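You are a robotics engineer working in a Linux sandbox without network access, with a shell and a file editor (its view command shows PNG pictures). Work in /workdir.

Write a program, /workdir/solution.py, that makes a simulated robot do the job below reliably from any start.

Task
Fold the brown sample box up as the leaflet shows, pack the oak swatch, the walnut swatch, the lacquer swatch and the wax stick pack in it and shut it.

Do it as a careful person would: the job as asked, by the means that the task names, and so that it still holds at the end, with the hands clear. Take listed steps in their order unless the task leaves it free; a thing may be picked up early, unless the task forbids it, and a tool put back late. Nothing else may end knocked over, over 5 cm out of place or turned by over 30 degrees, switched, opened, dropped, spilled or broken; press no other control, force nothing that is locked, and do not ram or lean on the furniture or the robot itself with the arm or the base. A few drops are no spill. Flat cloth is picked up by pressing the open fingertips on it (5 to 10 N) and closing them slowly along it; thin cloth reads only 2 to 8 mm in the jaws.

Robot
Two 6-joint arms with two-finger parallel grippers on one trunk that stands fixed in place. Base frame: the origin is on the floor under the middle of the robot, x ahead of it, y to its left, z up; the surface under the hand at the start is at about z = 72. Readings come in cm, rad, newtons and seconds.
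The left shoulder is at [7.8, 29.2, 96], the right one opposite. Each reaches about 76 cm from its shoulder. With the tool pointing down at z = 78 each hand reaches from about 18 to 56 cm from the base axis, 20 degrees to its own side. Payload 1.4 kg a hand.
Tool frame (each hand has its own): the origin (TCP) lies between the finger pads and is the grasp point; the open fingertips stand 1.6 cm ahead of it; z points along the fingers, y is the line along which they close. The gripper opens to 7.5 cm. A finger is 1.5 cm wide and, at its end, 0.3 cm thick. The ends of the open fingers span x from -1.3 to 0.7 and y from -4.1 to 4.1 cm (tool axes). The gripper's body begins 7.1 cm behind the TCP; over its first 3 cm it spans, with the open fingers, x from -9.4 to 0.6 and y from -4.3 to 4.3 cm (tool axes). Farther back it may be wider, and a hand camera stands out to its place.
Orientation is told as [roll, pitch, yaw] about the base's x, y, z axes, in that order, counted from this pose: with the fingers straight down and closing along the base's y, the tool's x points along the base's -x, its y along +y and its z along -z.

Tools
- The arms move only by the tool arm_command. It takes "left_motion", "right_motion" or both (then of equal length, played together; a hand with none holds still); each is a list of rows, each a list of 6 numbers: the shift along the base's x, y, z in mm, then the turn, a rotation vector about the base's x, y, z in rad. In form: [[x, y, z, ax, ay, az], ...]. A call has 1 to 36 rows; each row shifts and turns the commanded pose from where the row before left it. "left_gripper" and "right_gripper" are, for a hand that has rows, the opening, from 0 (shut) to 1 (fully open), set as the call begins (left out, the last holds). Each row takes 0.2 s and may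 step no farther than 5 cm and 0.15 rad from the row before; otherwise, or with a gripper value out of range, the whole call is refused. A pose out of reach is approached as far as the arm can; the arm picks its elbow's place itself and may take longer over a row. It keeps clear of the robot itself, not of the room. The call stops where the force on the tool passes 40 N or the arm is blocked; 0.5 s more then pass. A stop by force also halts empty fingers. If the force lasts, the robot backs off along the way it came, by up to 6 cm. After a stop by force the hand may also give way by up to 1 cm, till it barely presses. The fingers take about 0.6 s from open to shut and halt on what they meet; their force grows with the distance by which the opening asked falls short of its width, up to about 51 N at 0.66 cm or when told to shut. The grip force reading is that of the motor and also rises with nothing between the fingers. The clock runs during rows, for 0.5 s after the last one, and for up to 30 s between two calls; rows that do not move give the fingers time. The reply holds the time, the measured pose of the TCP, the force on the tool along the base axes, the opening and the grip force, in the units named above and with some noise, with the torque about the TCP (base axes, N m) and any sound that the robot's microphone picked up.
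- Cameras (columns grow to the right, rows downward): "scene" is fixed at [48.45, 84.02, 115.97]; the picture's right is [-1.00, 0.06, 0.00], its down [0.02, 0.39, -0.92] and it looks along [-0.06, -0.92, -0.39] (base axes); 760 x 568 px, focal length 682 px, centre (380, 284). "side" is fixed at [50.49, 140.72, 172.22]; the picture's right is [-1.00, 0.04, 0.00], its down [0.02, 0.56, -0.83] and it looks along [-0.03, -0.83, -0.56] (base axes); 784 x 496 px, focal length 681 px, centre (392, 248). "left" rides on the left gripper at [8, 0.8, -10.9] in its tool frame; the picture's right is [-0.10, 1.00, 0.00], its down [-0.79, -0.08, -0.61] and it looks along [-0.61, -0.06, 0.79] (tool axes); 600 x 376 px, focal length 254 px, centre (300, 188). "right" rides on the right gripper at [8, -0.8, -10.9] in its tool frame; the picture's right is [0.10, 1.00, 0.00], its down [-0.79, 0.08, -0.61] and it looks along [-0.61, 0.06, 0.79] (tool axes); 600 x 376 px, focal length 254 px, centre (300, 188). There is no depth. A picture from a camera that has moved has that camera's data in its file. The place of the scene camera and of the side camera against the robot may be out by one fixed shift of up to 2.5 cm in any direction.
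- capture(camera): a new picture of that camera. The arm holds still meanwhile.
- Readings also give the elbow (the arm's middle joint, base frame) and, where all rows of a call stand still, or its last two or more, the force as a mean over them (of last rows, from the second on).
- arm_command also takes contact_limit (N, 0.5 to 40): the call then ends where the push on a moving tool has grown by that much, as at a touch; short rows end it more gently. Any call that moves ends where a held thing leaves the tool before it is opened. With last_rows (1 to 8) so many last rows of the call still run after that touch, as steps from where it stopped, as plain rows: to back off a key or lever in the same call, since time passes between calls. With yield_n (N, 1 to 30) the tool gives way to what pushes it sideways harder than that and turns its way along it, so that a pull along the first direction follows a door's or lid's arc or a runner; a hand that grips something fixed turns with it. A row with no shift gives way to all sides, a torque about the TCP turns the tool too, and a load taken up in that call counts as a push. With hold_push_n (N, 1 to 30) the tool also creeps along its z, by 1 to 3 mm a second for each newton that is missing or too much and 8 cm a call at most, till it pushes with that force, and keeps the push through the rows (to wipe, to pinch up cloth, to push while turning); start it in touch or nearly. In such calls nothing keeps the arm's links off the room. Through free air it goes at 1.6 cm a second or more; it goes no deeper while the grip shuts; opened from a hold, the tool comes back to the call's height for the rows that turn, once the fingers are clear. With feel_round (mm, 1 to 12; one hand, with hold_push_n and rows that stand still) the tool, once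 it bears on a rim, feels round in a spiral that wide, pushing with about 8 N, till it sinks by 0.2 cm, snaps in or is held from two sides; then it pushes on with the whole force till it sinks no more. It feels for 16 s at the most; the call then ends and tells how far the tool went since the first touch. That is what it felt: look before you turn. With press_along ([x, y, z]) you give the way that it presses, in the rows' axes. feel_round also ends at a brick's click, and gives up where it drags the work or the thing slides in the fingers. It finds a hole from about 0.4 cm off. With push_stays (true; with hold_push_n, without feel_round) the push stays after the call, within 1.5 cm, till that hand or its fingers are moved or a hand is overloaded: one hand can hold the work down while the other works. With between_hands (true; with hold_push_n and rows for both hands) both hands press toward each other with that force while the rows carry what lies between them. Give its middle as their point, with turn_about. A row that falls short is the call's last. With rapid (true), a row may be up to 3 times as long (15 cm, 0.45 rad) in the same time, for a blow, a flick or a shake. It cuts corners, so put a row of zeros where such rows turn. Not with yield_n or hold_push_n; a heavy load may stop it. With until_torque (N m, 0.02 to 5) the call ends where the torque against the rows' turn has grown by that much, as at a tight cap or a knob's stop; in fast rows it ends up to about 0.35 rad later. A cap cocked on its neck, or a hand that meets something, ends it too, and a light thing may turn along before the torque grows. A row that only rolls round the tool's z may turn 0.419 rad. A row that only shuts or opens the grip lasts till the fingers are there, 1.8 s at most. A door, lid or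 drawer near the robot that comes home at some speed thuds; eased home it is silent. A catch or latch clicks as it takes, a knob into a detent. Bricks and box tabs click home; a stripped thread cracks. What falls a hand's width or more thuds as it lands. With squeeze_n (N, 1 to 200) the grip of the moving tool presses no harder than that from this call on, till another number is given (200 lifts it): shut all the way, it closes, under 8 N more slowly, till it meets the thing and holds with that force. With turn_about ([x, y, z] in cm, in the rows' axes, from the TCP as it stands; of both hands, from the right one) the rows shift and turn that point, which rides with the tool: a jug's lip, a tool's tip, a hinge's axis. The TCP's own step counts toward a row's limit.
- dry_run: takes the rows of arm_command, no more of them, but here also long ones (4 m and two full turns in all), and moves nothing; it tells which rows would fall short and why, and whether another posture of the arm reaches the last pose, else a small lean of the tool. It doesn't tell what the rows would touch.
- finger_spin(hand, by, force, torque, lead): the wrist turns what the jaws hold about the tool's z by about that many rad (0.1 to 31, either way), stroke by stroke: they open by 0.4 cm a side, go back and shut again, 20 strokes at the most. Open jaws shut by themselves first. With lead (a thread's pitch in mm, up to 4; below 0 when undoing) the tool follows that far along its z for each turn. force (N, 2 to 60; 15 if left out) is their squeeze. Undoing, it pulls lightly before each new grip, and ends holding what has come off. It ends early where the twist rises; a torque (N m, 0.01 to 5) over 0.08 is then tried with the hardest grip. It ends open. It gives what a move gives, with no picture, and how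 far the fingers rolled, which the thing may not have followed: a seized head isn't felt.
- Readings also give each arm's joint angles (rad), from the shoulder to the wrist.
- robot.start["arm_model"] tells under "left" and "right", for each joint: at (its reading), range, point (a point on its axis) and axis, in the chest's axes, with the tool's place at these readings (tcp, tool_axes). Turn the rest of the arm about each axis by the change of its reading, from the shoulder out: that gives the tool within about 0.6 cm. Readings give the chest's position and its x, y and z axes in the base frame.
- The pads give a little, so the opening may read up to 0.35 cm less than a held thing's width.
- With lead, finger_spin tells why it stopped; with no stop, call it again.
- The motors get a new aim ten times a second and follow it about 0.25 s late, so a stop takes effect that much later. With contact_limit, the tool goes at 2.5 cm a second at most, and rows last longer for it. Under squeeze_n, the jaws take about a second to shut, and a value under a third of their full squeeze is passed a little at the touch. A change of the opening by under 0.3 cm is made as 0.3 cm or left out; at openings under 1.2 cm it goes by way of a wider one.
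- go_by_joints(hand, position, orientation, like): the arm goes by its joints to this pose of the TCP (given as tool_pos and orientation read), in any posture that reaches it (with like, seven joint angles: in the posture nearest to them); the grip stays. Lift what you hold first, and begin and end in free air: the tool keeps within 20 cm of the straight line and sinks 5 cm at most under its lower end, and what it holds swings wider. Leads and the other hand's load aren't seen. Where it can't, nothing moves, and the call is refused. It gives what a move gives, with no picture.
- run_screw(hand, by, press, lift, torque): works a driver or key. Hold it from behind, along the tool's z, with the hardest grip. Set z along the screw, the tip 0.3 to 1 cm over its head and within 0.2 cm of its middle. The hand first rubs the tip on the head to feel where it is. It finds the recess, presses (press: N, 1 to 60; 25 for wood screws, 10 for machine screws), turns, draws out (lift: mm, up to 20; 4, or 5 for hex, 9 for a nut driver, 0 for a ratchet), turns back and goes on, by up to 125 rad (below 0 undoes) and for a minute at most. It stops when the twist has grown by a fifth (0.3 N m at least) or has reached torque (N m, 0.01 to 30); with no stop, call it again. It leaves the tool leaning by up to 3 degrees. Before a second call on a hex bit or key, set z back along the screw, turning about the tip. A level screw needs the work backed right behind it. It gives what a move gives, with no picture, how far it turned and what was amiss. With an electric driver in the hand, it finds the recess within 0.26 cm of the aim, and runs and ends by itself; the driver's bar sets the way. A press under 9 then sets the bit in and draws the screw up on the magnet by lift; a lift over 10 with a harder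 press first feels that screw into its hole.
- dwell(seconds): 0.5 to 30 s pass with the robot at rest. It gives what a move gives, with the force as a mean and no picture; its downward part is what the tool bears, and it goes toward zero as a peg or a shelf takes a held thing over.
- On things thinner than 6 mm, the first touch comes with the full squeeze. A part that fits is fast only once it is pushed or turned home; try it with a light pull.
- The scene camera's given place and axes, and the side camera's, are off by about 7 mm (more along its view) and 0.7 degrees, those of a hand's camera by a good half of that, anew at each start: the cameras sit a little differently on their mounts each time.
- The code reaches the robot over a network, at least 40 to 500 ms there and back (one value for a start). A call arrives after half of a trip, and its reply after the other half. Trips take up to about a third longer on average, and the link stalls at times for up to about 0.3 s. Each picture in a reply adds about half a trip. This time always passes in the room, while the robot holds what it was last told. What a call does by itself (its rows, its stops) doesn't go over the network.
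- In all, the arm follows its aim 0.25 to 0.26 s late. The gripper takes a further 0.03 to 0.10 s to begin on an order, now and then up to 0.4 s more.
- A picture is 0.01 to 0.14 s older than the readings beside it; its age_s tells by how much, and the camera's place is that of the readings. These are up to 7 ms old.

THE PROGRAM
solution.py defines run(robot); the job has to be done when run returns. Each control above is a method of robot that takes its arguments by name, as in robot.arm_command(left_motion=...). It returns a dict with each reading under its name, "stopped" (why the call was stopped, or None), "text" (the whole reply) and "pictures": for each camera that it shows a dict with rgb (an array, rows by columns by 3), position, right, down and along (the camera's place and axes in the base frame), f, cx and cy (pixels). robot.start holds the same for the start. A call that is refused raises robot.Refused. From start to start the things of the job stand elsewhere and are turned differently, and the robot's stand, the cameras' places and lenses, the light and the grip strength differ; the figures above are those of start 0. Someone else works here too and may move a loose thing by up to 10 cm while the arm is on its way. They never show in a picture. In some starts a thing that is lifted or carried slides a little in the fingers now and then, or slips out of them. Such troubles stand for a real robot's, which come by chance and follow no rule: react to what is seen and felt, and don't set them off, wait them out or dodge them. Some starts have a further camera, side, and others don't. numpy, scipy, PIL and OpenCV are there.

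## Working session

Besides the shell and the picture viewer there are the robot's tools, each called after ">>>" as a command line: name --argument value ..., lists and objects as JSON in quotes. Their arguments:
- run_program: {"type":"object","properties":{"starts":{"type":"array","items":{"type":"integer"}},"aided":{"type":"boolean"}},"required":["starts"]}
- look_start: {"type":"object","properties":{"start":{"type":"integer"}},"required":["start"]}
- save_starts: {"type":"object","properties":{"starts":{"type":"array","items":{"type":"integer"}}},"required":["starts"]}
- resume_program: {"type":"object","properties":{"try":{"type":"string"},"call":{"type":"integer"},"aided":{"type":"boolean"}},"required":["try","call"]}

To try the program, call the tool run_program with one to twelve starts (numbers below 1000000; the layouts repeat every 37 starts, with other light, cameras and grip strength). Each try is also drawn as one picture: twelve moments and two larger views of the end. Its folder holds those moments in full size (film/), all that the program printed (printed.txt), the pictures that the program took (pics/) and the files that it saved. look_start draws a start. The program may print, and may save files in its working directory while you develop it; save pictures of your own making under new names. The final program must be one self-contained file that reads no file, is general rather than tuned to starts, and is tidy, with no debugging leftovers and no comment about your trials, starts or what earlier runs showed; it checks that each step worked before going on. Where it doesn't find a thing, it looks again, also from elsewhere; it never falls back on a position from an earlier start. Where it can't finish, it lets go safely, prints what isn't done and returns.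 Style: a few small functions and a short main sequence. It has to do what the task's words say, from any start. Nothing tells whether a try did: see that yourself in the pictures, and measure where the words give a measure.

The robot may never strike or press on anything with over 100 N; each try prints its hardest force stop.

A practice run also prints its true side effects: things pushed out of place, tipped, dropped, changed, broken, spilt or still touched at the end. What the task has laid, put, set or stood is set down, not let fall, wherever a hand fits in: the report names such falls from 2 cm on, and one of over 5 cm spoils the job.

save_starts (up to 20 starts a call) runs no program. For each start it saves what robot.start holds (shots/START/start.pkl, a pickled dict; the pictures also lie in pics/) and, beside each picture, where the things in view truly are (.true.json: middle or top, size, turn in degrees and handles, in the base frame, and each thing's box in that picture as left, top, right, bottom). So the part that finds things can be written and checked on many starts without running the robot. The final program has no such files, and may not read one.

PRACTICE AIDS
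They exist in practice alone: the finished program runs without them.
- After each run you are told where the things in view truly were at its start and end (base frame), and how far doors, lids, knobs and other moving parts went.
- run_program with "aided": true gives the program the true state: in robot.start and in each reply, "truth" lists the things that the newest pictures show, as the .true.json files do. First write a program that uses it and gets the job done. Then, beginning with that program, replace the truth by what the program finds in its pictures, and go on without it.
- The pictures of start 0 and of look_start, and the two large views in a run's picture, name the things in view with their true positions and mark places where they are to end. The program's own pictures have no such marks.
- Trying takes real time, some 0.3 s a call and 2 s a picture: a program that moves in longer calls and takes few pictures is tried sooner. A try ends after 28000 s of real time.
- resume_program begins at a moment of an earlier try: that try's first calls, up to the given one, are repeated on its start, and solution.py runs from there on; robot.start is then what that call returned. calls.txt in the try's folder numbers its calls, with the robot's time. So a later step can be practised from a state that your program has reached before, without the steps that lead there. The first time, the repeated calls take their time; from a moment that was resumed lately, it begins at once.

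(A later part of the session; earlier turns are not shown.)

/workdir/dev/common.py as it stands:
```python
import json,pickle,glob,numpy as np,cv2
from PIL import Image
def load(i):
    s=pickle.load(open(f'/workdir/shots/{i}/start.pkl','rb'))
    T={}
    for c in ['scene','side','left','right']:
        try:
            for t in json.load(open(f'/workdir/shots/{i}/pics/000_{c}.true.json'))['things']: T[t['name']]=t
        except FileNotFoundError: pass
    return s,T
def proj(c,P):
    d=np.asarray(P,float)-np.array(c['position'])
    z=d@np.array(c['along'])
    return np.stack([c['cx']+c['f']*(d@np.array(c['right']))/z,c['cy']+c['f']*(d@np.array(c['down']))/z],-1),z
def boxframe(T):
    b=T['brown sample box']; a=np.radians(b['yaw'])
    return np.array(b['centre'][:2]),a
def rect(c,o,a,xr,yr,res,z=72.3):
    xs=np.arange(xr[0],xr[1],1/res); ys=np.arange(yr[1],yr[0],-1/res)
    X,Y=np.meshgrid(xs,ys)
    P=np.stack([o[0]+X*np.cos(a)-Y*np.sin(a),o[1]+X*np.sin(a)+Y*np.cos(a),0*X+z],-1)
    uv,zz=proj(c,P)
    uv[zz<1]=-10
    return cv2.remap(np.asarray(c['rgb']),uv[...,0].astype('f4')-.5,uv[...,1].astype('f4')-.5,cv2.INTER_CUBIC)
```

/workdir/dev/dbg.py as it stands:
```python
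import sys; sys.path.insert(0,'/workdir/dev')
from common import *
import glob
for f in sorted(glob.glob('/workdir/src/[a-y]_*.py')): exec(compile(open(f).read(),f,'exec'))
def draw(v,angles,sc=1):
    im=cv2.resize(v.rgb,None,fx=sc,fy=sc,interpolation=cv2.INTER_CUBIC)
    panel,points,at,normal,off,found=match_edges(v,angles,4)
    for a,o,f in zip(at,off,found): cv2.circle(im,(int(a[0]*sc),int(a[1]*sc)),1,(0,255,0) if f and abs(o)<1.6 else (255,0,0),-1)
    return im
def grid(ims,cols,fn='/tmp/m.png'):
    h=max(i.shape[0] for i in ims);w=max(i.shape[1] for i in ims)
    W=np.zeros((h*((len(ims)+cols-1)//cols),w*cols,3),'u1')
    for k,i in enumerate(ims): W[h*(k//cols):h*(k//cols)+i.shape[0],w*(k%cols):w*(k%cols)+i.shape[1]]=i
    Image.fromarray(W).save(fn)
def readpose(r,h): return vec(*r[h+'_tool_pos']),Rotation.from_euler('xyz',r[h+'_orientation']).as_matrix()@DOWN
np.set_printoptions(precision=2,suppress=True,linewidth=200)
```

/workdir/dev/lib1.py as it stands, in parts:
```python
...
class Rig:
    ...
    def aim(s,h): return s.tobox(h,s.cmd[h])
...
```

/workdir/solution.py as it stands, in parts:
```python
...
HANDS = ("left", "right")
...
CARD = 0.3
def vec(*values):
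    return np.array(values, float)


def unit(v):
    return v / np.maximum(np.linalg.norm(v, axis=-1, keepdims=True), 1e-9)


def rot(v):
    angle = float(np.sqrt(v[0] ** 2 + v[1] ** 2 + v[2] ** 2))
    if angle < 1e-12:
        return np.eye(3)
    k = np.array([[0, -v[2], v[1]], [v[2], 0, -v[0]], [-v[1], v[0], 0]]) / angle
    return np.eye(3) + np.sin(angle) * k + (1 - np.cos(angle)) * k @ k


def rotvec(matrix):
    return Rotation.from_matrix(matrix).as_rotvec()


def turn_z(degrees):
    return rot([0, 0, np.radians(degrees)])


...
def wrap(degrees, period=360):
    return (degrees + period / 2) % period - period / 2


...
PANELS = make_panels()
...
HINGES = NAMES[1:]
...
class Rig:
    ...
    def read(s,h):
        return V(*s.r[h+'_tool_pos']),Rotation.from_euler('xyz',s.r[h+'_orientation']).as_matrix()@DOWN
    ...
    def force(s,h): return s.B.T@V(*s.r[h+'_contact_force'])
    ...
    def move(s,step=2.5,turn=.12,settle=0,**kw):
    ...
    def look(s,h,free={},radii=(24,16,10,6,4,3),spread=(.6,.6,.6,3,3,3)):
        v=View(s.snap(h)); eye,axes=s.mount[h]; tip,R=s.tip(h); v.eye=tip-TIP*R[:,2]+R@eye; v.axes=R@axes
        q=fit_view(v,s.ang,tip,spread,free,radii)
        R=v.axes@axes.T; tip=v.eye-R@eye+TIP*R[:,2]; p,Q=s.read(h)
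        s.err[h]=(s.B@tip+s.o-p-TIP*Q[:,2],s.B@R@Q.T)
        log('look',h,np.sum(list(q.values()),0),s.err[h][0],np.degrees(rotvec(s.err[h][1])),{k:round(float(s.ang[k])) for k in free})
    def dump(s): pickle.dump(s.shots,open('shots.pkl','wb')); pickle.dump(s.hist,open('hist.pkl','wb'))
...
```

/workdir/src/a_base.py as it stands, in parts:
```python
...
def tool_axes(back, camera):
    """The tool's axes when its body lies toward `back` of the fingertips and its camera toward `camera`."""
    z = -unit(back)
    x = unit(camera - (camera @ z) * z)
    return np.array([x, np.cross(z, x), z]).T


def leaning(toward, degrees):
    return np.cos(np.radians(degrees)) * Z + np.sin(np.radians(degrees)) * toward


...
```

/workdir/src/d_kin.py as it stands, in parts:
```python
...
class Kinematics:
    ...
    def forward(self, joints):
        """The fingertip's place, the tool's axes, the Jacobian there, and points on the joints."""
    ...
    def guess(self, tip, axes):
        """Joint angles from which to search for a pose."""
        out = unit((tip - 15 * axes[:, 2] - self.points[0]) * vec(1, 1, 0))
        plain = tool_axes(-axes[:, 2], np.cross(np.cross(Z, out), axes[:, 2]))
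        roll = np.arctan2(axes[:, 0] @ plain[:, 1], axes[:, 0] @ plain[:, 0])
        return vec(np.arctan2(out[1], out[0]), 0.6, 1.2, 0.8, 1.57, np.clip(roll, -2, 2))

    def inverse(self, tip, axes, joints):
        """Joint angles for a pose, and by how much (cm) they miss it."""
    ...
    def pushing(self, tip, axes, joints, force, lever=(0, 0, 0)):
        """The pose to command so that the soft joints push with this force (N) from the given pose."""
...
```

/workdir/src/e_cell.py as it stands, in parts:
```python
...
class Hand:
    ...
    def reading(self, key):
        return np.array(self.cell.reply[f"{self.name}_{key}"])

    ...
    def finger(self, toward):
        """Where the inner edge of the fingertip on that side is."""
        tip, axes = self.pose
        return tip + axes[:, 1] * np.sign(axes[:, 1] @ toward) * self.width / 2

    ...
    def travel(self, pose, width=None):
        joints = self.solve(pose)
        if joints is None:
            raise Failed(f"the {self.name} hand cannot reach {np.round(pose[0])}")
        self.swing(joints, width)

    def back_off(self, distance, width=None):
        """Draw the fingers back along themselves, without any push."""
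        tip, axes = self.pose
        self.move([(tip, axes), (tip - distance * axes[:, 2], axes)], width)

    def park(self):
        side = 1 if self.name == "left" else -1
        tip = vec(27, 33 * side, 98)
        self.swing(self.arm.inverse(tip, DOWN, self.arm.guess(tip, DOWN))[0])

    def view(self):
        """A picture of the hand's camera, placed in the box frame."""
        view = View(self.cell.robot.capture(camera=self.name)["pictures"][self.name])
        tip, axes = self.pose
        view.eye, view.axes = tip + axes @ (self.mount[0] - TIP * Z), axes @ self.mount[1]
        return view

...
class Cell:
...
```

```bash
cd /workdir; python3 - <<'EOF'
s=open('/workdir/src/d_kin.py').read()
s=s.replace("return vec(np.arctan2(out[1], out[0]), 0.6, 1.2, 0.8, 1.57, np.clip(roll, -2, 2))","sense = self.axes[0, 2]\n        return vec(sense * np.arctan2(out[1], out[0]), 0.6, 1.2, 0.8, 1.57, sense * np.clip(roll, -2, 2))")
open('/workdir/src/d_kin.py','w').write(s)
EOF
python3 - <<'EOF'
import sys; sys.path.insert(0,'/workdir/dev')
exec(open('/workdir/dev/dbg.py').read())
s,T=load(17); rng=np.random.default_rng(0)
for h in HANDS:
    k=Kinematics(s,h)
    bad=0;n=0
    while n<300:
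        q=rng.uniform(k.limits[:,0],k.limits[:,1]); tip,ax,_,_=k.forward(q)
        if not(72<tip[2]<100 and tip[0]>18 and ax[2,2]<-.3 and q[2]<2.9 and abs(q[0])<1.6): continue
        n+=1; g=k.guess(tip,ax); q2,m=k.inverse(tip,ax,g)
        if m>.15 or np.abs(q2-q).max()>.3:
            bad+=1
            if bad<4: print(q,g,q2,m)
    print(bad)
EOF
cat > dev/hooks.py <<'EOF'
import pickle, os, time
LOG = open('log.txt', 'w')
TRUTH = {}
SHORT = {'right side':'sideR','left side':'sideL','right front ear':'fearR','left front ear':'fearL','right back ear':'bearR','left back ear':'bearL',
         'front wall':'front','wall top':'top','inner wall':'inner','back wall':'back','lid':'lid','lid flap':'tuck','right lid wing':'wingR','left lid wing':'wingL'}
def fmt(x):
    if isinstance(x,(np.ndarray,float)): return str(np.round(x,2).tolist()).replace(' ','')
    return x
def note(*a):
    print(*map(fmt,a),file=LOG,flush=True)
class Spy:
    """wraps the robot: counts calls, keeps truth, logs odd text"""
    def __init__(s,robot): s.r=robot; s.start=robot.start; s.Refused=robot.Refused; s.n=0; s.take(robot.start); s.hist=[]
    def take(s,r):
        for l in r['text'].split('\n'):
            if l.strip() and not l.startswith(('t:','left_','right_','chest','taken','left joints','right joints','stopped in','stops so')): note('TXT',s.n,l[:260])
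        for t in r.get('truth',[]):
            n=t['name'].replace('brown sample box ',''); TRUTH[SHORT.get(n,n.replace('brown sample ',''))]=dict(t,call=s.n)
        return r
    def __getattr__(s,name):
        f=getattr(s.r,name)
        def call(**kw):
            r=f(**kw); s.n+=1; s.take(r)
            if r.get('stopped'): note('STOP',s.n,r['stopped'])
            s.hist.append((s.n,name,kw,{k:v for k,v in r.items() if k not in('pictures','truth')}))
            return r
        return call
def true_angles(fresh=None):
    return {k:t['now'] for k,t in TRUTH.items() if k in HINGES and (fresh is None or t['call']>=fresh)}
def angs(d): return ' '.join('%s=%.0f'%(k,v) for k,v in d.items() if abs(v)>1.5)
def box_error(cell):
    b=TRUTH.get('box')
    if not b: return ''
    t=TRUTH.get('inside')
    c=vec(*b['centre'])
    return 'boxerr %s %.1f%s'%(fmt(((c-cell.origin)@cell.turn)[:2].round(1)),wrap(b['yaw']-np.degrees(np.arctan2(cell.turn[1,0],cell.turn[0,0]))),' tilt %s'%b['tilt'] if b.get('tilt') else '')
LOOKS=[]
def looked(hand,view,before,slid,unsure,counts):
    c=hand.cell; ta=true_angles()
    note('look',c.robot.n,hand.name[0],np.sum(list(counts.values()),0),'off',hand.offset.round(1),np.degrees(rotvec(hand.twist)).round(1),box_error(c),*['%s %.0f/%s'%(k,c.angles[k],'%.0f'%ta[k] if k in ta else '?') for k in unsure])
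    LOOKS.append(dict(n=c.robot.n,hand=hand.name,rgb=view.rgb,f=view.f,centre=view.centre,eye=view.eye,axes=view.axes,before=before,tip=hand.pose[0],slid=slid,unsure=unsure,angles=dict(c.angles),truth=ta))
def where(hand,tag='',*names):
    c=hand.cell; ta=true_angles(c.robot.n)
    note(' ',tag,c.robot.n,hand.name[0],'tip',hand.pose[0].round(1),'w',hand.width,'g',round(float(hand.reading('grasp_force'))),'F',hand.force.round().astype(int),angs({k:v for k,v in ta.items() if not names or k in names}),box_error(c))
def truebox(cell):
    b=TRUTH['box']; cell.origin=vec(*b['centre'][:2],72); cell.turn=turn_z(b['yaw'])
def checkpoint(cell,tag,**extra):
    r=cell.robot; cell.robot=None; rep=cell.reply; cell.reply=None
    state=dict(cell={k:v for k,v in vars(cell).items() if k not in HANDS},hands={h:{k:(vars(v) if k=='arm' else v) for k,v in vars(getattr(cell,h)).items() if k!='cell'} for h in HANDS},
               reply={k:v for k,v in rep.items() if k!='pictures'},truth=dict(TRUTH),n=r.n,extra=extra)
    pickle.dump(state,open('cp_%s.pkl'%tag,'wb')); cell.robot=r; cell.reply=rep
    note('CHECKPOINT',tag,'call',r.n)
def restore(robot,blob):
    import base64,zlib
    st=pickle.loads(zlib.decompress(base64.b64decode(blob))); cell=Cell.__new__(Cell); vars(cell).update(st['cell']); TRUTH.update(st['truth'])
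    cell.robot=robot; cell.reply=st['reply']; robot.n=st['n']
    for h in HANDS:
        hand=Hand.__new__(Hand); vars(hand).update(st['hands'][h]); arm=Kinematics.__new__(Kinematics); vars(arm).update(hand.arm); hand.arm=arm; hand.cell=cell; setattr(cell,h,hand)
    cell.extra=st['extra']
    return cell
def run(robot):
    import traceback
    robot=Spy(robot)
    try: job(robot)
    except Exception: note(traceback.format_exc()[-900:])
    note('END',angs(true_angles()))
    pickle.dump(LOOKS,open('looks.pkl','wb')); pickle.dump(robot.hist,open('hist.pkl','wb'))
EOF
cat > dev/mk2 <<'EOF'
#!/usr/bin/env python3
# mk2 experiment.py [checkpoint.pkl]
import sys,glob,base64,zlib,py_compile
s=''.join(open(f).read() for f in sorted(glob.glob('/workdir/src/[a-y]_*.py')))+open('/workdir/dev/hooks.py').read()+open(sys.argv[1]).read()
s+='\nBLOB=%r\n'%(base64.b64encode(zlib.compress(open(sys.argv[2],'rb').read())).decode() if len(sys.argv)>2 else None)
open('/workdir/solution.py','w').write(s); py_compile.compile('/workdir/solution.py',doraise=True)
EOF
chmod +x dev/mk2
cat > src/f_fold.py <<'EOF'
# ---- Folding ----

def slide_box(cell, origin, yaw):
    """Drag the box to a place on the table with both fingertips of the right hand on its floor."""
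    hand = cell.right
    turn = wrap(yaw - np.degrees(np.arctan2(cell.turn[1, 0], cell.turn[0, 0])))
    shift = (vec(*origin, 72) - cell.origin) @ cell.turn
    axes = tool_axes(Z, X)
    hand.travel((5 * Z, axes), 7.5)
    hand.look(slid=0.5)
    count = int(max(np.linalg.norm(shift) / 2, abs(turn) / 8)) + 1
    path = [(CARD * Z + shift * k / count, turn_z(turn * k / count) @ axes) for k in range(count + 1)]
    drag = 3 * unit(shift)
    hand.move([(Z, axes), hand.pushing(path[0], -10 * Z)], step=1, settle=1)
    where(hand, "pressed")  # dev
    start = hand.pose
    hand.move([hand.pushing(pose, drag - 10 * Z) for pose in path] + [hand.pushing(path[-1], -10 * Z)], step=1, turn=0.06, settle=1)
    where(hand, "dragged")  # dev
    end = hand.pose
    hand.back_off(5)
    turned = rot(rotvec(end[1] @ start[1].T)[2] * Z)
    cell.origin = cell.origin + cell.turn @ ((end[0] - turned @ start[0]) * vec(1, 1, 0))
    cell.turn = cell.turn @ turned
    hand.look(slid=1.5)


class Compass:
    """One fingertip stays pressed on the card at a pivot while the other finger works on a flap."""

    def __init__(self, hand, pivot, out, camera):
        self.hand, self.pivot, self.out, self.camera = hand, pivot, out, camera

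    def pose(self, lean, width, press=0.0, lift=0.0):
        axes = tool_axes(leaning(-self.out, lean), self.camera)
        lever = -(width / 2 + 0.15) * axes[:, 1] * np.sign(axes[:, 1] @ self.out)
        pose = self.pivot + lift * Z - lever, axes
        return self.hand.pushing(pose, -press * Z, lever) if press else pose

    def set_down(self, press):
        self.hand.move([self.pose(0, 7.5, 0, 0.6), self.pose(0, 7.5, press)], step=0.6, settle=2)

    def settle_pivot(self):
        tip = self.hand.finger(-self.out) - 0.15 * self.out
        self.pivot = vec(tip[0], tip[1], CARD)


def raise_flap(hand, name, camera, goal, press=25):
    """One round of folding a flap that hangs on a flat panel."""
    cell = hand.cell
    _, hinge, out, outline = PANELS[name]
    length = ((outline - hinge[:2]) @ out[:2]).max()
    angle = cell.angles[name]
    inset = min(5.0, 6.9 - length * max(np.cos(np.radians(angle)), 0))
    compass = Compass(hand, hinge * vec(1, 1, 0) + CARD * Z - inset * out, out, camera)
    hand.travel(compass.pose(0, 7.5, 0, 6), 7.5)
    hand.look(slid=0.3, **{name: 4})
    compass.set_down(press)
    where(hand, "down %.1f" % inset, name)  # dev
    squeeze = 16 if angle < 10 else 10
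    hand.move([compass.pose(0, 7, press)], 0, squeeze_n=squeeze, settle=6)
    compass.settle_pivot()
    where(hand, "shut %s" % fmt(compass.pivot), name)  # dev
    for lean in (6, 14, 22, 28, 33):
        hand.move([compass.pose(lean, hand.width, press)], turn=0.04, settle=1)
        where(hand, "lean %d %s" % (lean, fmt(hand.finger(-out))), name)  # dev
        if hand.width < 4.3:
            break
    if angle > 25:
        inset = (hinge - compass.pivot) @ out
        tilt, most = np.radians(lean), np.radians(goal)
        end = (0.15 + inset * np.sin(most) + 0.15 * np.cos(most)) / np.sin(most - tilt)
        for width in np.linspace(hand.width, end, 5)[1:]:
            hand.move([compass.pose(lean, width, press)], width, squeeze_n=20, settle=2)
            where(hand, "close %.1f %s" % (width, fmt(hand.finger(-out))), name)  # dev
    hand.move([compass.pose(lean, 7.5, press / 2)], 7.5, settle=2)
    hand.move([compass.pose(lean / 2, 7.5, 0, 0.5), compass.pose(0, 7.5, 0, 6)])
    cell.angles[name] = 17 if angle < 10 else 35 if angle < 25 else 75
    hand.look(slid=0.5, **{name: 15})


EOF
cat > dev/x1.py <<'EOF'
def job(robot):
    cell=Cell(robot); truebox(cell)
    cell.left.park()
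    slide_box(cell,(34,-12),-145)
    checkpoint(cell,'slid')
    for name in ('sideR','sideL'):
        for k in range(5):
            if cell.angles[name]>86: break
            note('--- round',name,k)
            raise_flap(cell.right,name,-Y,148)
    checkpoint(cell,'sides')
EOF
dev/mk2 dev/x1.py
```

```text
[-0.24  1.63  0.05  0.37  2.06  0.7 ] [-0.23  0.6   1.2   0.8   1.57  0.71] [-0.24  1.44  0.44  0.17  2.06  0.7 ] 0.015016604318088255
[-0.77  1.38  0.06  0.85  2.11 -1.18] [-0.86  0.6   1.2   0.8   1.57 -1.24] [-0.77  1.2   0.43  0.66  2.11 -1.18] 0.014233025293983905
[ 0.68  1.48  0.04  0.81  1.02 -1.8 ] [ 0.65  0.6   1.2   0.8   1.57 -1.83] [ 0.68  1.27  0.46  0.59  1.02 -1.8 ] 0.018260501472598754
4
[-1.41  1.57  0.05  1.36  0.68  1.12] [-1.32  0.6   1.2   0.8   1.57  1.27] [-1.41  1.38  0.44  1.15  0.68  1.12] 0.01729897589346981
1
```

>>> run_program --starts '[17]' --aided true

```text
start 17: the program ran to its end; ended at 44 s after 26 calls; force stops 0; side effects: samples is still touched; picture: runs/019_start17/film.png
truly, at the start (base frame, cm): brown sample box middle [38.3, -12.4, 72.1], turned -134.0 degrees; oak swatch middle [55.4, 20.8, 72.9], turned 96.0 degrees; brown sample box inside top [38.4, -12.6, 72.3], turned -134.0 degrees; walnut swatch middle [44.4, 15.7, 72.9], turned 167.0 degrees; lacquer swatch middle [75.2, 20.5, 72.9], turned 99.0 degrees; wax stick pack middle [66.4, 8.3, 72.9], turned 107.0 degrees; brown sample box front wall middle [31.1, -5.4, 72.1], turned to -0.0 degrees (shut 90.0, open 0.0); brown sample box wall top middle [29.2, -3.6, 72.1], turned to -0.0 degrees (shut 90.0, open 0.0); brown sample box right front ear middle [23.3, -13.2, 72.1], turned to -0.0 degrees (shut 90.0, open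 0.0); brown sample box right side middle [30.6, -20.3, 72.1], turned to 0.0 degrees (shut 90.0, open 0.0); brown sample box inner wall middle [27.3, -1.7, 72.1], turned to 0.0 degrees (shut 90.0, open 0.0); brown sample box left front ear middle [38.6, 2.6, 72.1], turned to -0.0 degrees (shut 90.0, open 0.0); brown sample box left side middle [46.0, -4.5, 72.1], turned to 0.0 degrees (shut 90.0, open 0.0); brown sample box back wall middle [45.5, -19.4, 72.1], turned to -0.0 degrees (shut 90.0, open 0.0); brown sample box right back ear middle [37.8, -27.3, 72.1], turned to 0.0 degrees (shut 90.0, open 0.0); brown sample box left back ear middle [53.1, -11.5, 72.1], turned to 0.0 degrees (shut 90.0, open 0.0)
truly, at the end (base frame, cm): brown sample box middle [35.5, -12.5, 72.1], turned -136.0 degrees; oak swatch middle [55.4, 20.8, 72.9], turned 96.0 degrees; brown sample box inside top [35.6, -12.6, 72.3], turned -136.0 degrees; walnut swatch middle [44.4, 15.7, 72.9], turned 167.0 degrees; lacquer swatch middle [75.2, 20.5, 72.9], turned 99.0 degrees; wax stick pack middle [66.4, 8.3, 72.9], turned 107.0 degrees; brown sample box right side middle [27.6, -20.2, 72.2], turned to 0.0 degrees (shut 90.0, open 0.0); brown sample box right back ear middle [34.6, -27.3, 72.2], turned to 0.1 degrees (shut 90.0, open 0.0); brown sample box right front ear middle [20.4, -12.9, 72.2], turned to 0.1 degrees (shut 90.0, open 0.0); brown sample box front wall middle [28.4, -5.3, 72.2], turned to 0.0 degrees (shut 90.0, open 0.0); brown sample box back wall middle [42.5, -19.7, 72.1], turned to 0.0 degrees (shut 90.0, open 0.0); brown sample box wall top middle [26.6, -3.4, 72.2], turned to -0.0 degrees (shut 90.0, open 0.0); brown sample box inner wall middle [24.7, -1.5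, 72.2], turned to -0.0 degrees (shut 90.0, open 0.0); brown sample box right lid wing middle [42.2, -33.7, 72.2], turned to 0.0 degrees (shut 90.0, open 0.0); brown sample box left side middle [43.3, -4.8, 72.2], turned to 0.0 degrees (shut 90.0, open 0.0); brown sample box lid middle [49.1, -26.5, 72.2], turned to -0.0 degrees (shut 90.0, open 0.0)
truly, parts that move: brown sample box front wall turns from 90 (shut) to 0 (open) degrees: -0 at the start, -0 to -0 on the way, 0 at the end; brown sample box wall top turns from 90 (shut) to 0 (open) degrees: -0 at the start, -0 to -0 on the way, -0 at the end; brown sample box right front ear turns from 90 (shut) to 0 (open) degrees: -0 at the start, -0 to 0.1 on the way, 0.1 at the end; brown sample box right side turns from 90 (shut) to 0 (open) degrees: 0 at the start, 0 to 0 on the way, 0 at the end; brown sample box inner wall turns from 90 (shut) to 0 (open) degrees: 0 at the start, 0 to 0 on the way, -0 at the end; brown sample box left front ear turns from 90 (shut) to 0 (open) degrees: -0 at the start, -0 to -0 on the way, 0 at the end; brown sample box left side turns from 90 (shut) to 0 (open) degrees: 0 at the start, 0 to 0 on the way, 0 at the end; brown sample box back wall turns from 90 (shut) to 0 (open) degrees: -0 at the start, -0 to -0 on the way, 0 at the end
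```

```bash
cd /workdir; cat $(dev/last)/log.txt
```

```text
look 3 r [102,134] off [-0.1,-0.1,-0.2] [1.1,1.8,-0.9] boxerr [0.4,-0.1] -2.4
  pressed 4 r tip [0.2,-0.2,0.1] w 7.48 g 0 F [1,-1,9]  boxerr [0.4,-0.1] -2.4
  dragged 5 r tip [2.0,-3.0,0.1] w 7.48 g 0 F [-1,2,8]  boxerr [1.8,-2.2] -4.4
look 7 r [114,141] off [-0.1,-0.1,-0.2] [1.0,2.1,-1.2] boxerr [0.4,0.3] -2.5
CHECKPOINT slid call 7
--- round sideR 0
look 9 r [180,181] off [0.1,-0.0,0.1] [1.6,1.6,-1.2] boxerr [0.2,0.4] -2.5 sideR 1/0
  down 2.2 10 r tip [11.6,-0.3,0.2] w 7.48 g 0 F [1,-1,25]  boxerr [0.2,0.4] -2.5
  shut [8.02,-0.11,0.3] 11 r tip [10.6,-0.1,0.1] w 4.9 g 6 F [-2,1,22]  boxerr [0.2,0.4] -2.5
  lean 6 [8.1,-0.01,0.14] 12 r tip [9.8,-0.0,0.3] w 3.46 g 0 F [1,0,22]  boxerr [0.3,0.4] -2.5
look 15 r [186,192] off [0.1,0.0,0.3] [1.5,1.6,-1.2] boxerr [0.1,0.5] -2.6 sideR 5/0
--- round sideR 1
look 17 r [174,174] off [0.1,-0.0,0.2] [1.6,1.8,-1.3] boxerr [0.2,0.5] -2.7 sideR 3/0
  down 2.2 18 r tip [11.4,-0.2,0.3] w 7.46 g 0 F [2,-1,26]  boxerr [0.2,0.5] -2.7
  shut [8.18,-0.12,0.3] 19 r tip [10.7,-0.1,0.2] w 4.69 g 7 F [-1,0,24]  boxerr [0.5,0.5] -2.7
  lean 6 [8.18,0.06,0.24] 20 r tip [9.8,0.0,0.3] w 3.3 g 0 F [0,1,20]  boxerr [0.5,0.6] -2.7
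look 23 r [186,190] off [0.2,0.1,0.3] [1.6,1.7,-1.3] boxerr [0.1,0.5] -2.7 sideR 5/0
--- round sideR 2
look 25 r [179,179] off [0.2,0.0,0.3] [1.6,1.8,-1.4] boxerr [0.2,0.5] -2.8 sideR 3/0
TXT 26 right hand out of reach, approached as far as the arm can: row 20 (row 20: the arm would meet the robot's body; short by 0.4 cm and 0.017 rad)
ll last):
  File "solution.py", line 710, in run
    try: job(robot)
         ~~~^^^^^^^
  File "solution.py", line 723, in job
    raise_flap(cell.right,name,-Y,148)
    ~~~~~~~~~~^^^^^^^^^^^^^^^^^^^^^^^^
  File "solution.py", line 623, in raise_flap
    compass.set_down(press)
    ~~~~~~~~~~~~~~~~^^^^^^^
  File "solution.py", line 606, in set_down
    self.hand.move([self.pose(0, 7.5, 0, 0.6), self.pose(0, 7.5, press)], step=0.6, settle=2)
    ~~~~~~~~~~~~~~^^^^^^^^^^^^^^^^^^^^^^^^^^^^^^^^^^^^^^^^^^^^^^^^^^^^^^^^^^^^^^^^^^^^^^^^^^^
  File "solution.py", line 481, in move
    self.cell.move({self: path}, {} if width is None else {self: width}, **options)
    ~~~~~~~~~~~~~~^^^^^^^^^^^^^^^^^^^^^^^^^^^^^^^^^^^^^^^^^^^^^^^^^^^^^^^^^^^^^^^^^
  File "solution.py", line 564, in move
    raise Failed(self.reply["stopped"] or "a pose was out of reach")
<run_path>.Failed: a pose was out of reach

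END 
```

```bash
cd /workdir
cat > src/f_fold.py <<'EOF'
# ---- Folding ----

def box_yaw(cell):
    return np.degrees(np.arctan2(cell.turn[1, 0], cell.turn[0, 0]))


def box_follows(cell, before, after):
    """Take it that the box went along with a hand that moved between these poses."""
    turned = rot(rotvec(after[1] @ before[1].T)[2] * Z)
    cell.origin = cell.origin + cell.turn @ ((after[0] - turned @ before[0]) * vec(1, 1, 0))
    cell.turn = cell.turn @ turned


def steer_box(cell, origin, yaw, camera):
    """Slide the box to a place on the table, holding it by its right side."""
    hand, name = cell.right, "sideR"
    turn, shift = wrap(yaw - box_yaw(cell)), (vec(*origin, 72) - cell.origin) @ cell.turn
    back = leaning(X, 90 - cell.angles[name])
    tip, axes = vec(8.65, 0, 0.15) + 2.2 * back, tool_axes(back, camera)
    hand.travel((tip + 6 * back, axes), 4)
    hand.look(slid=0.3)
    hand.move([(tip, axes)], step=1.5)
    hand.move([(tip, axes)], 0, squeeze_n=200, settle=3)
    start = hand.pose
    count = int(max(np.linalg.norm(shift) / 2, abs(turn) / 5)) + 1
    turns = [turn_z(turn * (k + 1) / count) for k in range(count)]
    hand.move([(part @ tip + shift * (k + 1) / count, part @ axes) for k, part in enumerate(turns)], settle=1)
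    end = hand.pose
    hand.move([hand.aim], 4, settle=1)
    box_follows(cell, start, end)
    hand.back_off(6)
    hand.look(slid=1.0, sideR=4)


class Compass:
    """One fingertip stays pressed on the card at a pivot while the other finger works on a flap."""

    def __init__(self, hand, pivot, out, camera):
        self.hand, self.pivot, self.out, self.camera = hand, pivot, out, camera

    def pose(self, lean, width, press=0.0, lift=0.0):
        axes = tool_axes(leaning(-self.out, lean), self.camera)
        lever = -(width / 2 + 0.15) * axes[:, 1] * np.sign(axes[:, 1] @ self.out)
        pose = self.pivot + lift * Z - lever, axes
        return self.hand.pushing(pose, -press * Z, lever) if press else pose

    def set_down(self, lean, press):
        self.hand.move([self.pose(lean, 7.5, 0, 1.2)])
        miss = self.pose(lean, 7.5, 0, 1.2)[0] - self.hand.pose[0]
        self.hand.move([(self.pose(lean, 7.5, 0, -0.4)[0] + miss, self.hand.aim[1])], step=0.8)
        self.hand.move([self.pose(lean, 7.5, press)], step=1.2, settle=1)

    def settle_pivot(self):
        tip = self.hand.finger(-self.out) - 0.15 * self.out
        self.pivot = vec(tip[0], tip[1], CARD)


def raise_flap(hand, name, camera, goal, along=0.0, press=25):
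    """One round of folding a flap that hangs on a flat panel."""
    cell = hand.cell
    _, hinge, out, outline = PANELS[name]
    length = ((outline - hinge[:2]) @ out[:2]).max()
    angle = cell.angles[name]
    inset = min(5.0, 6.9 - length * max(np.cos(np.radians(angle)), 0))
    compass = Compass(hand, hinge * vec(1, 1, 0) + CARD * Z - inset * out + along * Y, out, camera)
    hand.travel(compass.pose(-3.5, 7.5, 0, 6), 7.5)
    hand.look(slid=0.3, **{name: 4})
    compass.set_down(-3.5, press)
    where(hand, "down %.1f %s" % (inset, fmt(hand.finger(-out))), name)  # dev
    squeeze = 16 if angle < 10 else 10
    hand.move([compass.pose(-3.5, 7, press)], 0, squeeze_n=squeeze, settle=6)
    compass.settle_pivot()
    where(hand, "shut %s" % fmt(compass.pivot), name)  # dev
    for lean in (3, 12, 20, 27, 33):
        hand.move([compass.pose(lean, hand.width, press)], turn=0.04, settle=1)
        where(hand, "lean %d %s" % (lean, fmt(hand.finger(-out))), name)  # dev
        if hand.width < 3.5:
            break
    if angle > 25:
        inset = (hinge - compass.pivot) @ out
        tilt, most = np.radians(lean), np.radians(goal)
        end = (0.15 + inset * np.sin(most) + 0.15 * np.cos(most)) / np.sin(most - tilt)
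        for width in np.linspace(hand.width, end, 5)[1:]:
            hand.move([compass.pose(lean, width, press)], width, squeeze_n=20, settle=2)
            where(hand, "close %.1f %s" % (width, fmt(hand.finger(-out))), name)  # dev
    hand.move([compass.pose(lean, 7.5, press / 2)], 7.5, settle=2)
    hand.move([compass.pose(lean / 2, 7.5, 0, 0.5), compass.pose(0, 7.5, 0, 6)])
    cell.angles[name] = 17 if angle < 10 else 35 if angle < 25 else 75
    hand.look(slid=0.5, **{name: 15})


EOF
cat > dev/x1.py <<'EOF'
def job(robot):
    cell=Cell(robot); truebox(cell)
    cell.left.park()
    for name in ('sideR','sideL'):
        for k in range(5):
            if cell.angles[name]>86: break
            note('--- round',name,k)
            raise_flap(cell.right,name,Y,148,2)
        if name=='sideR':
            if cell.angles[name]<60: return
            steer_box(cell,(34,-12),-145,Y)
    checkpoint(cell,'sides')
EOF
dev/mk2 dev/x1.py
```

```text
(no output)
```

>>> run_program --starts '[17]' --aided true

```text
start 17: the program ran to its end; ended at 11 s after 6 calls; force stops 0; side effects: none; picture: runs/020_start17/film.png
truly, at the start (base frame, cm): brown sample box middle [38.3, -12.4, 72.1], turned -134.0 degrees; oak swatch middle [55.4, 20.8, 72.9], turned 96.0 degrees; brown sample box inside top [38.4, -12.6, 72.3], turned -134.0 degrees; walnut swatch middle [44.4, 15.7, 72.9], turned 167.0 degrees; lacquer swatch middle [75.2, 20.5, 72.9], turned 99.0 degrees; wax stick pack middle [66.4, 8.3, 72.9], turned 107.0 degrees; brown sample box front wall middle [31.1, -5.4, 72.1], turned to -0.0 degrees (shut 90.0, open 0.0); brown sample box wall top middle [29.2, -3.6, 72.1], turned to -0.0 degrees (shut 90.0, open 0.0); brown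 sample box right front ear middle [23.3, -13.2, 72.1], turned to -0.0 degrees (shut 90.0, open 0.0); brown sample box right side middle [30.6, -20.3, 72.1], turned to 0.0 degrees (shut 90.0, open 0.0); brown sample box inner wall middle [27.3, -1.7, 72.1], turned to 0.0 degrees (shut 90.0, open 0.0); brown sample box left front ear middle [38.6, 2.6, 72.1], turned to -0.0 degrees (shut 90.0, open 0.0); brown sample box left side middle [46.0, -4.5, 72.1], turned to 0.0 degrees (shut 90.0, open 0.0); brown sample box back wall middle [45.5, -19.4, 72.1], turned to -0.0 degrees (shut 90.0, open 0.0); brown sample box right back ear middle [37.8, -27.3, 72.1], turned to 0.0 degrees (shut 90.0, open 0.0); brown sample box left back ear middle [53.1, -11.5, 72.1], turned to 0.0 degrees (shut 90.0, open 0.0)
truly, at the end (base frame, cm): brown sample box middle [38.3, -12.4, 72.1], turned -134.0 degrees; oak swatch middle [55.4, 20.8, 72.9], turned 96.0 degrees; brown sample box inside top [38.4, -12.6, 72.3], turned -134.0 degrees; walnut swatch middle [44.4, 15.7, 72.9], turned 167.0 degrees; lacquer swatch middle [75.2, 20.5, 72.9], turned 99.0 degrees; wax stick pack middle [66.4, 8.3, 72.9], turned 107.0 degrees; brown sample box right side middle [30.6, -20.3, 72.1], turned to 0.0 degrees (shut 90.0, open 0.0); brown sample box right back ear middle [37.8, -27.3, 72.1], turned to 0.0 degrees (shut 90.0, open 0.0); brown sample box right front ear middle [23.3, -13.2, 72.1], turned to -0.0 degrees (shut 90.0, open 0.0); brown sample box back wall middle [45.5, -19.4, 72.1], turned to -0.0 degrees (shut 90.0, open 0.0); brown sample box front wall middle [31.1, -5.4, 72.1], turned to -0.0 degrees (shut 90.0, open 0.0); brown sample box right lid wing middle [45.5, -33.4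, 72.1], turned to 0.0 degrees (shut 90.0, open 0.0); brown sample box wall top middle [29.2, -3.6, 72.1], turned to -0.0 degrees (shut 90.0, open 0.0); brown sample box inner wall middle [27.3, -1.7, 72.1], turned to 0.0 degrees (shut 90.0, open 0.0); brown sample box lid middle [52.3, -26.1, 72.1], turned to 0.0 degrees (shut 90.0, open 0.0); brown sample box left side middle [46.0, -4.5, 72.1], turned to 0.0 degrees (shut 90.0, open 0.0)
truly, parts that move: brown sample box front wall turns from 90 (shut) to 0 (open) degrees: -0 at the start, -0 to -0 on the way, -0 at the end; brown sample box wall top turns from 90 (shut) to 0 (open) degrees: -0 at the start, -0 to -0 on the way, -0 at the end; brown sample box right front ear turns from 90 (shut) to 0 (open) degrees: -0 at the start, -0 to -0 on the way, -0 at the end; brown sample box right side turns from 90 (shut) to 0 (open) degrees: 0 at the start, 0 to 0 on the way, 0 at the end; brown sample box inner wall turns from 90 (shut) to 0 (open) degrees: 0 at the start, 0 to 0 on the way, 0 at the end; brown sample box left front ear turns from 90 (shut) to 0 (open) degrees: -0 at the start, -0 to -0 on the way, -0 at the end; brown sample box left side turns from 90 (shut) to 0 (open) degrees: 0 at the start, 0 to 0 on the way, 0 at the end; brown sample box back wall turns from 90 (shut) to 0 (open) degrees: -0 at the start, -0 to -0 on the way, -0 at the end
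```

```bash
cd /workdir; cat $(dev/last)/log.txt
```

```text
--- round sideR 0
look 3 r [161,172] off [-0.2,-0.3,-0.2] [1.6,1.9,-1.6] boxerr [0.3,0.3] -1.6 sideR 1/0
TXT 6 right hand out of reach, approached as far as the arm can: row 7 (row 7: the arm would meet the robot's body; short by 0.9 cm and 0.035 rad)
Traceback (most recent call last):
  File "solution.py", line 721, in run
    try: job(robot)
         ~~~^^^^^^^
  File "solution.py", line 732, in job
    raise_flap(cell.right,name,Y,148,2)
    ~~~~~~~~~~^^^^^^^^^^^^^^^^^^^^^^^^^
  File "solution.py", line 634, in raise_flap
    compass.set_down(-3.5, press)
    ~~~~~~~~~~~~~~~~^^^^^^^^^^^^^
  File "solution.py", line 617, in set_down
    self.hand.move([self.pose(lean, 7.5, press)], step=1.2, settle=1)
    ~~~~~~~~~~~~~~^^^^^^^^^^^^^^^^^^^^^^^^^^^^^^^^^^^^^^^^^^^^^^^^^^^
  File "solution.py", line 481, in move
    self.cell.move({self: path}, {} if width is None else {self: width}, **options)
    ~~~~~~~~~~~~~~^^^^^^^^^^^^^^^^^^^^^^^^^^^^^^^^^^^^^^^^^^^^^^^^^^^^^^^^^^^^^^^^^
  File "solution.py", line 564, in move
    raise Failed(self.reply["stopped"] or "a pose was out of reach")
<run_path>.Failed: a pose was out of reach

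END 
```

```bash
cd /workdir; ls; ls src dev; wc -l src/*.py dev/*.py
```

```text
__pycache__
dev
pics
runs
shots
solution.py
src
start0
dev:
common.py
dbg.py
e1.py
e10.py
e11.py
e2.py
e3.py
e4.py
e5.py
e6.py
e7.py
e8.py
e9.py
hooks.py
kin.py
last
lib0.py
lib1.py
lib2.py
mk
mk2
mont.py
outl.py
top.py
x1.py

src:
a_base.py
b_model.py
c_view.py
d_kin.py
e_cell.py
f_fold.py
   59 src/a_base.py
  137 src/b_model.py
  142 src/c_view.py
   56 src/d_kin.py
  172 src/e_cell.py
   91 src/f_fold.py
   24 dev/common.py
   16 dev/dbg.py
   10 dev/e1.py
   29 dev/e10.py
   47 dev/e11.py
   30 dev/e2.py
   13 dev/e3.py
   10 dev/e4.py
   22 dev/e5.py
   36 dev/e6.py
   32 dev/e7.py
   36 dev/e8.py
   47 dev/e9.py
   67 dev/hooks.py
   32 dev/kin.py
   60 dev/lib0.py
   82 dev/lib1.py
   18 dev/lib2.py
   14 dev/mont.py
   51 dev/outl.py
   17 dev/top.py
   12 dev/x1.py
 1362 total
```

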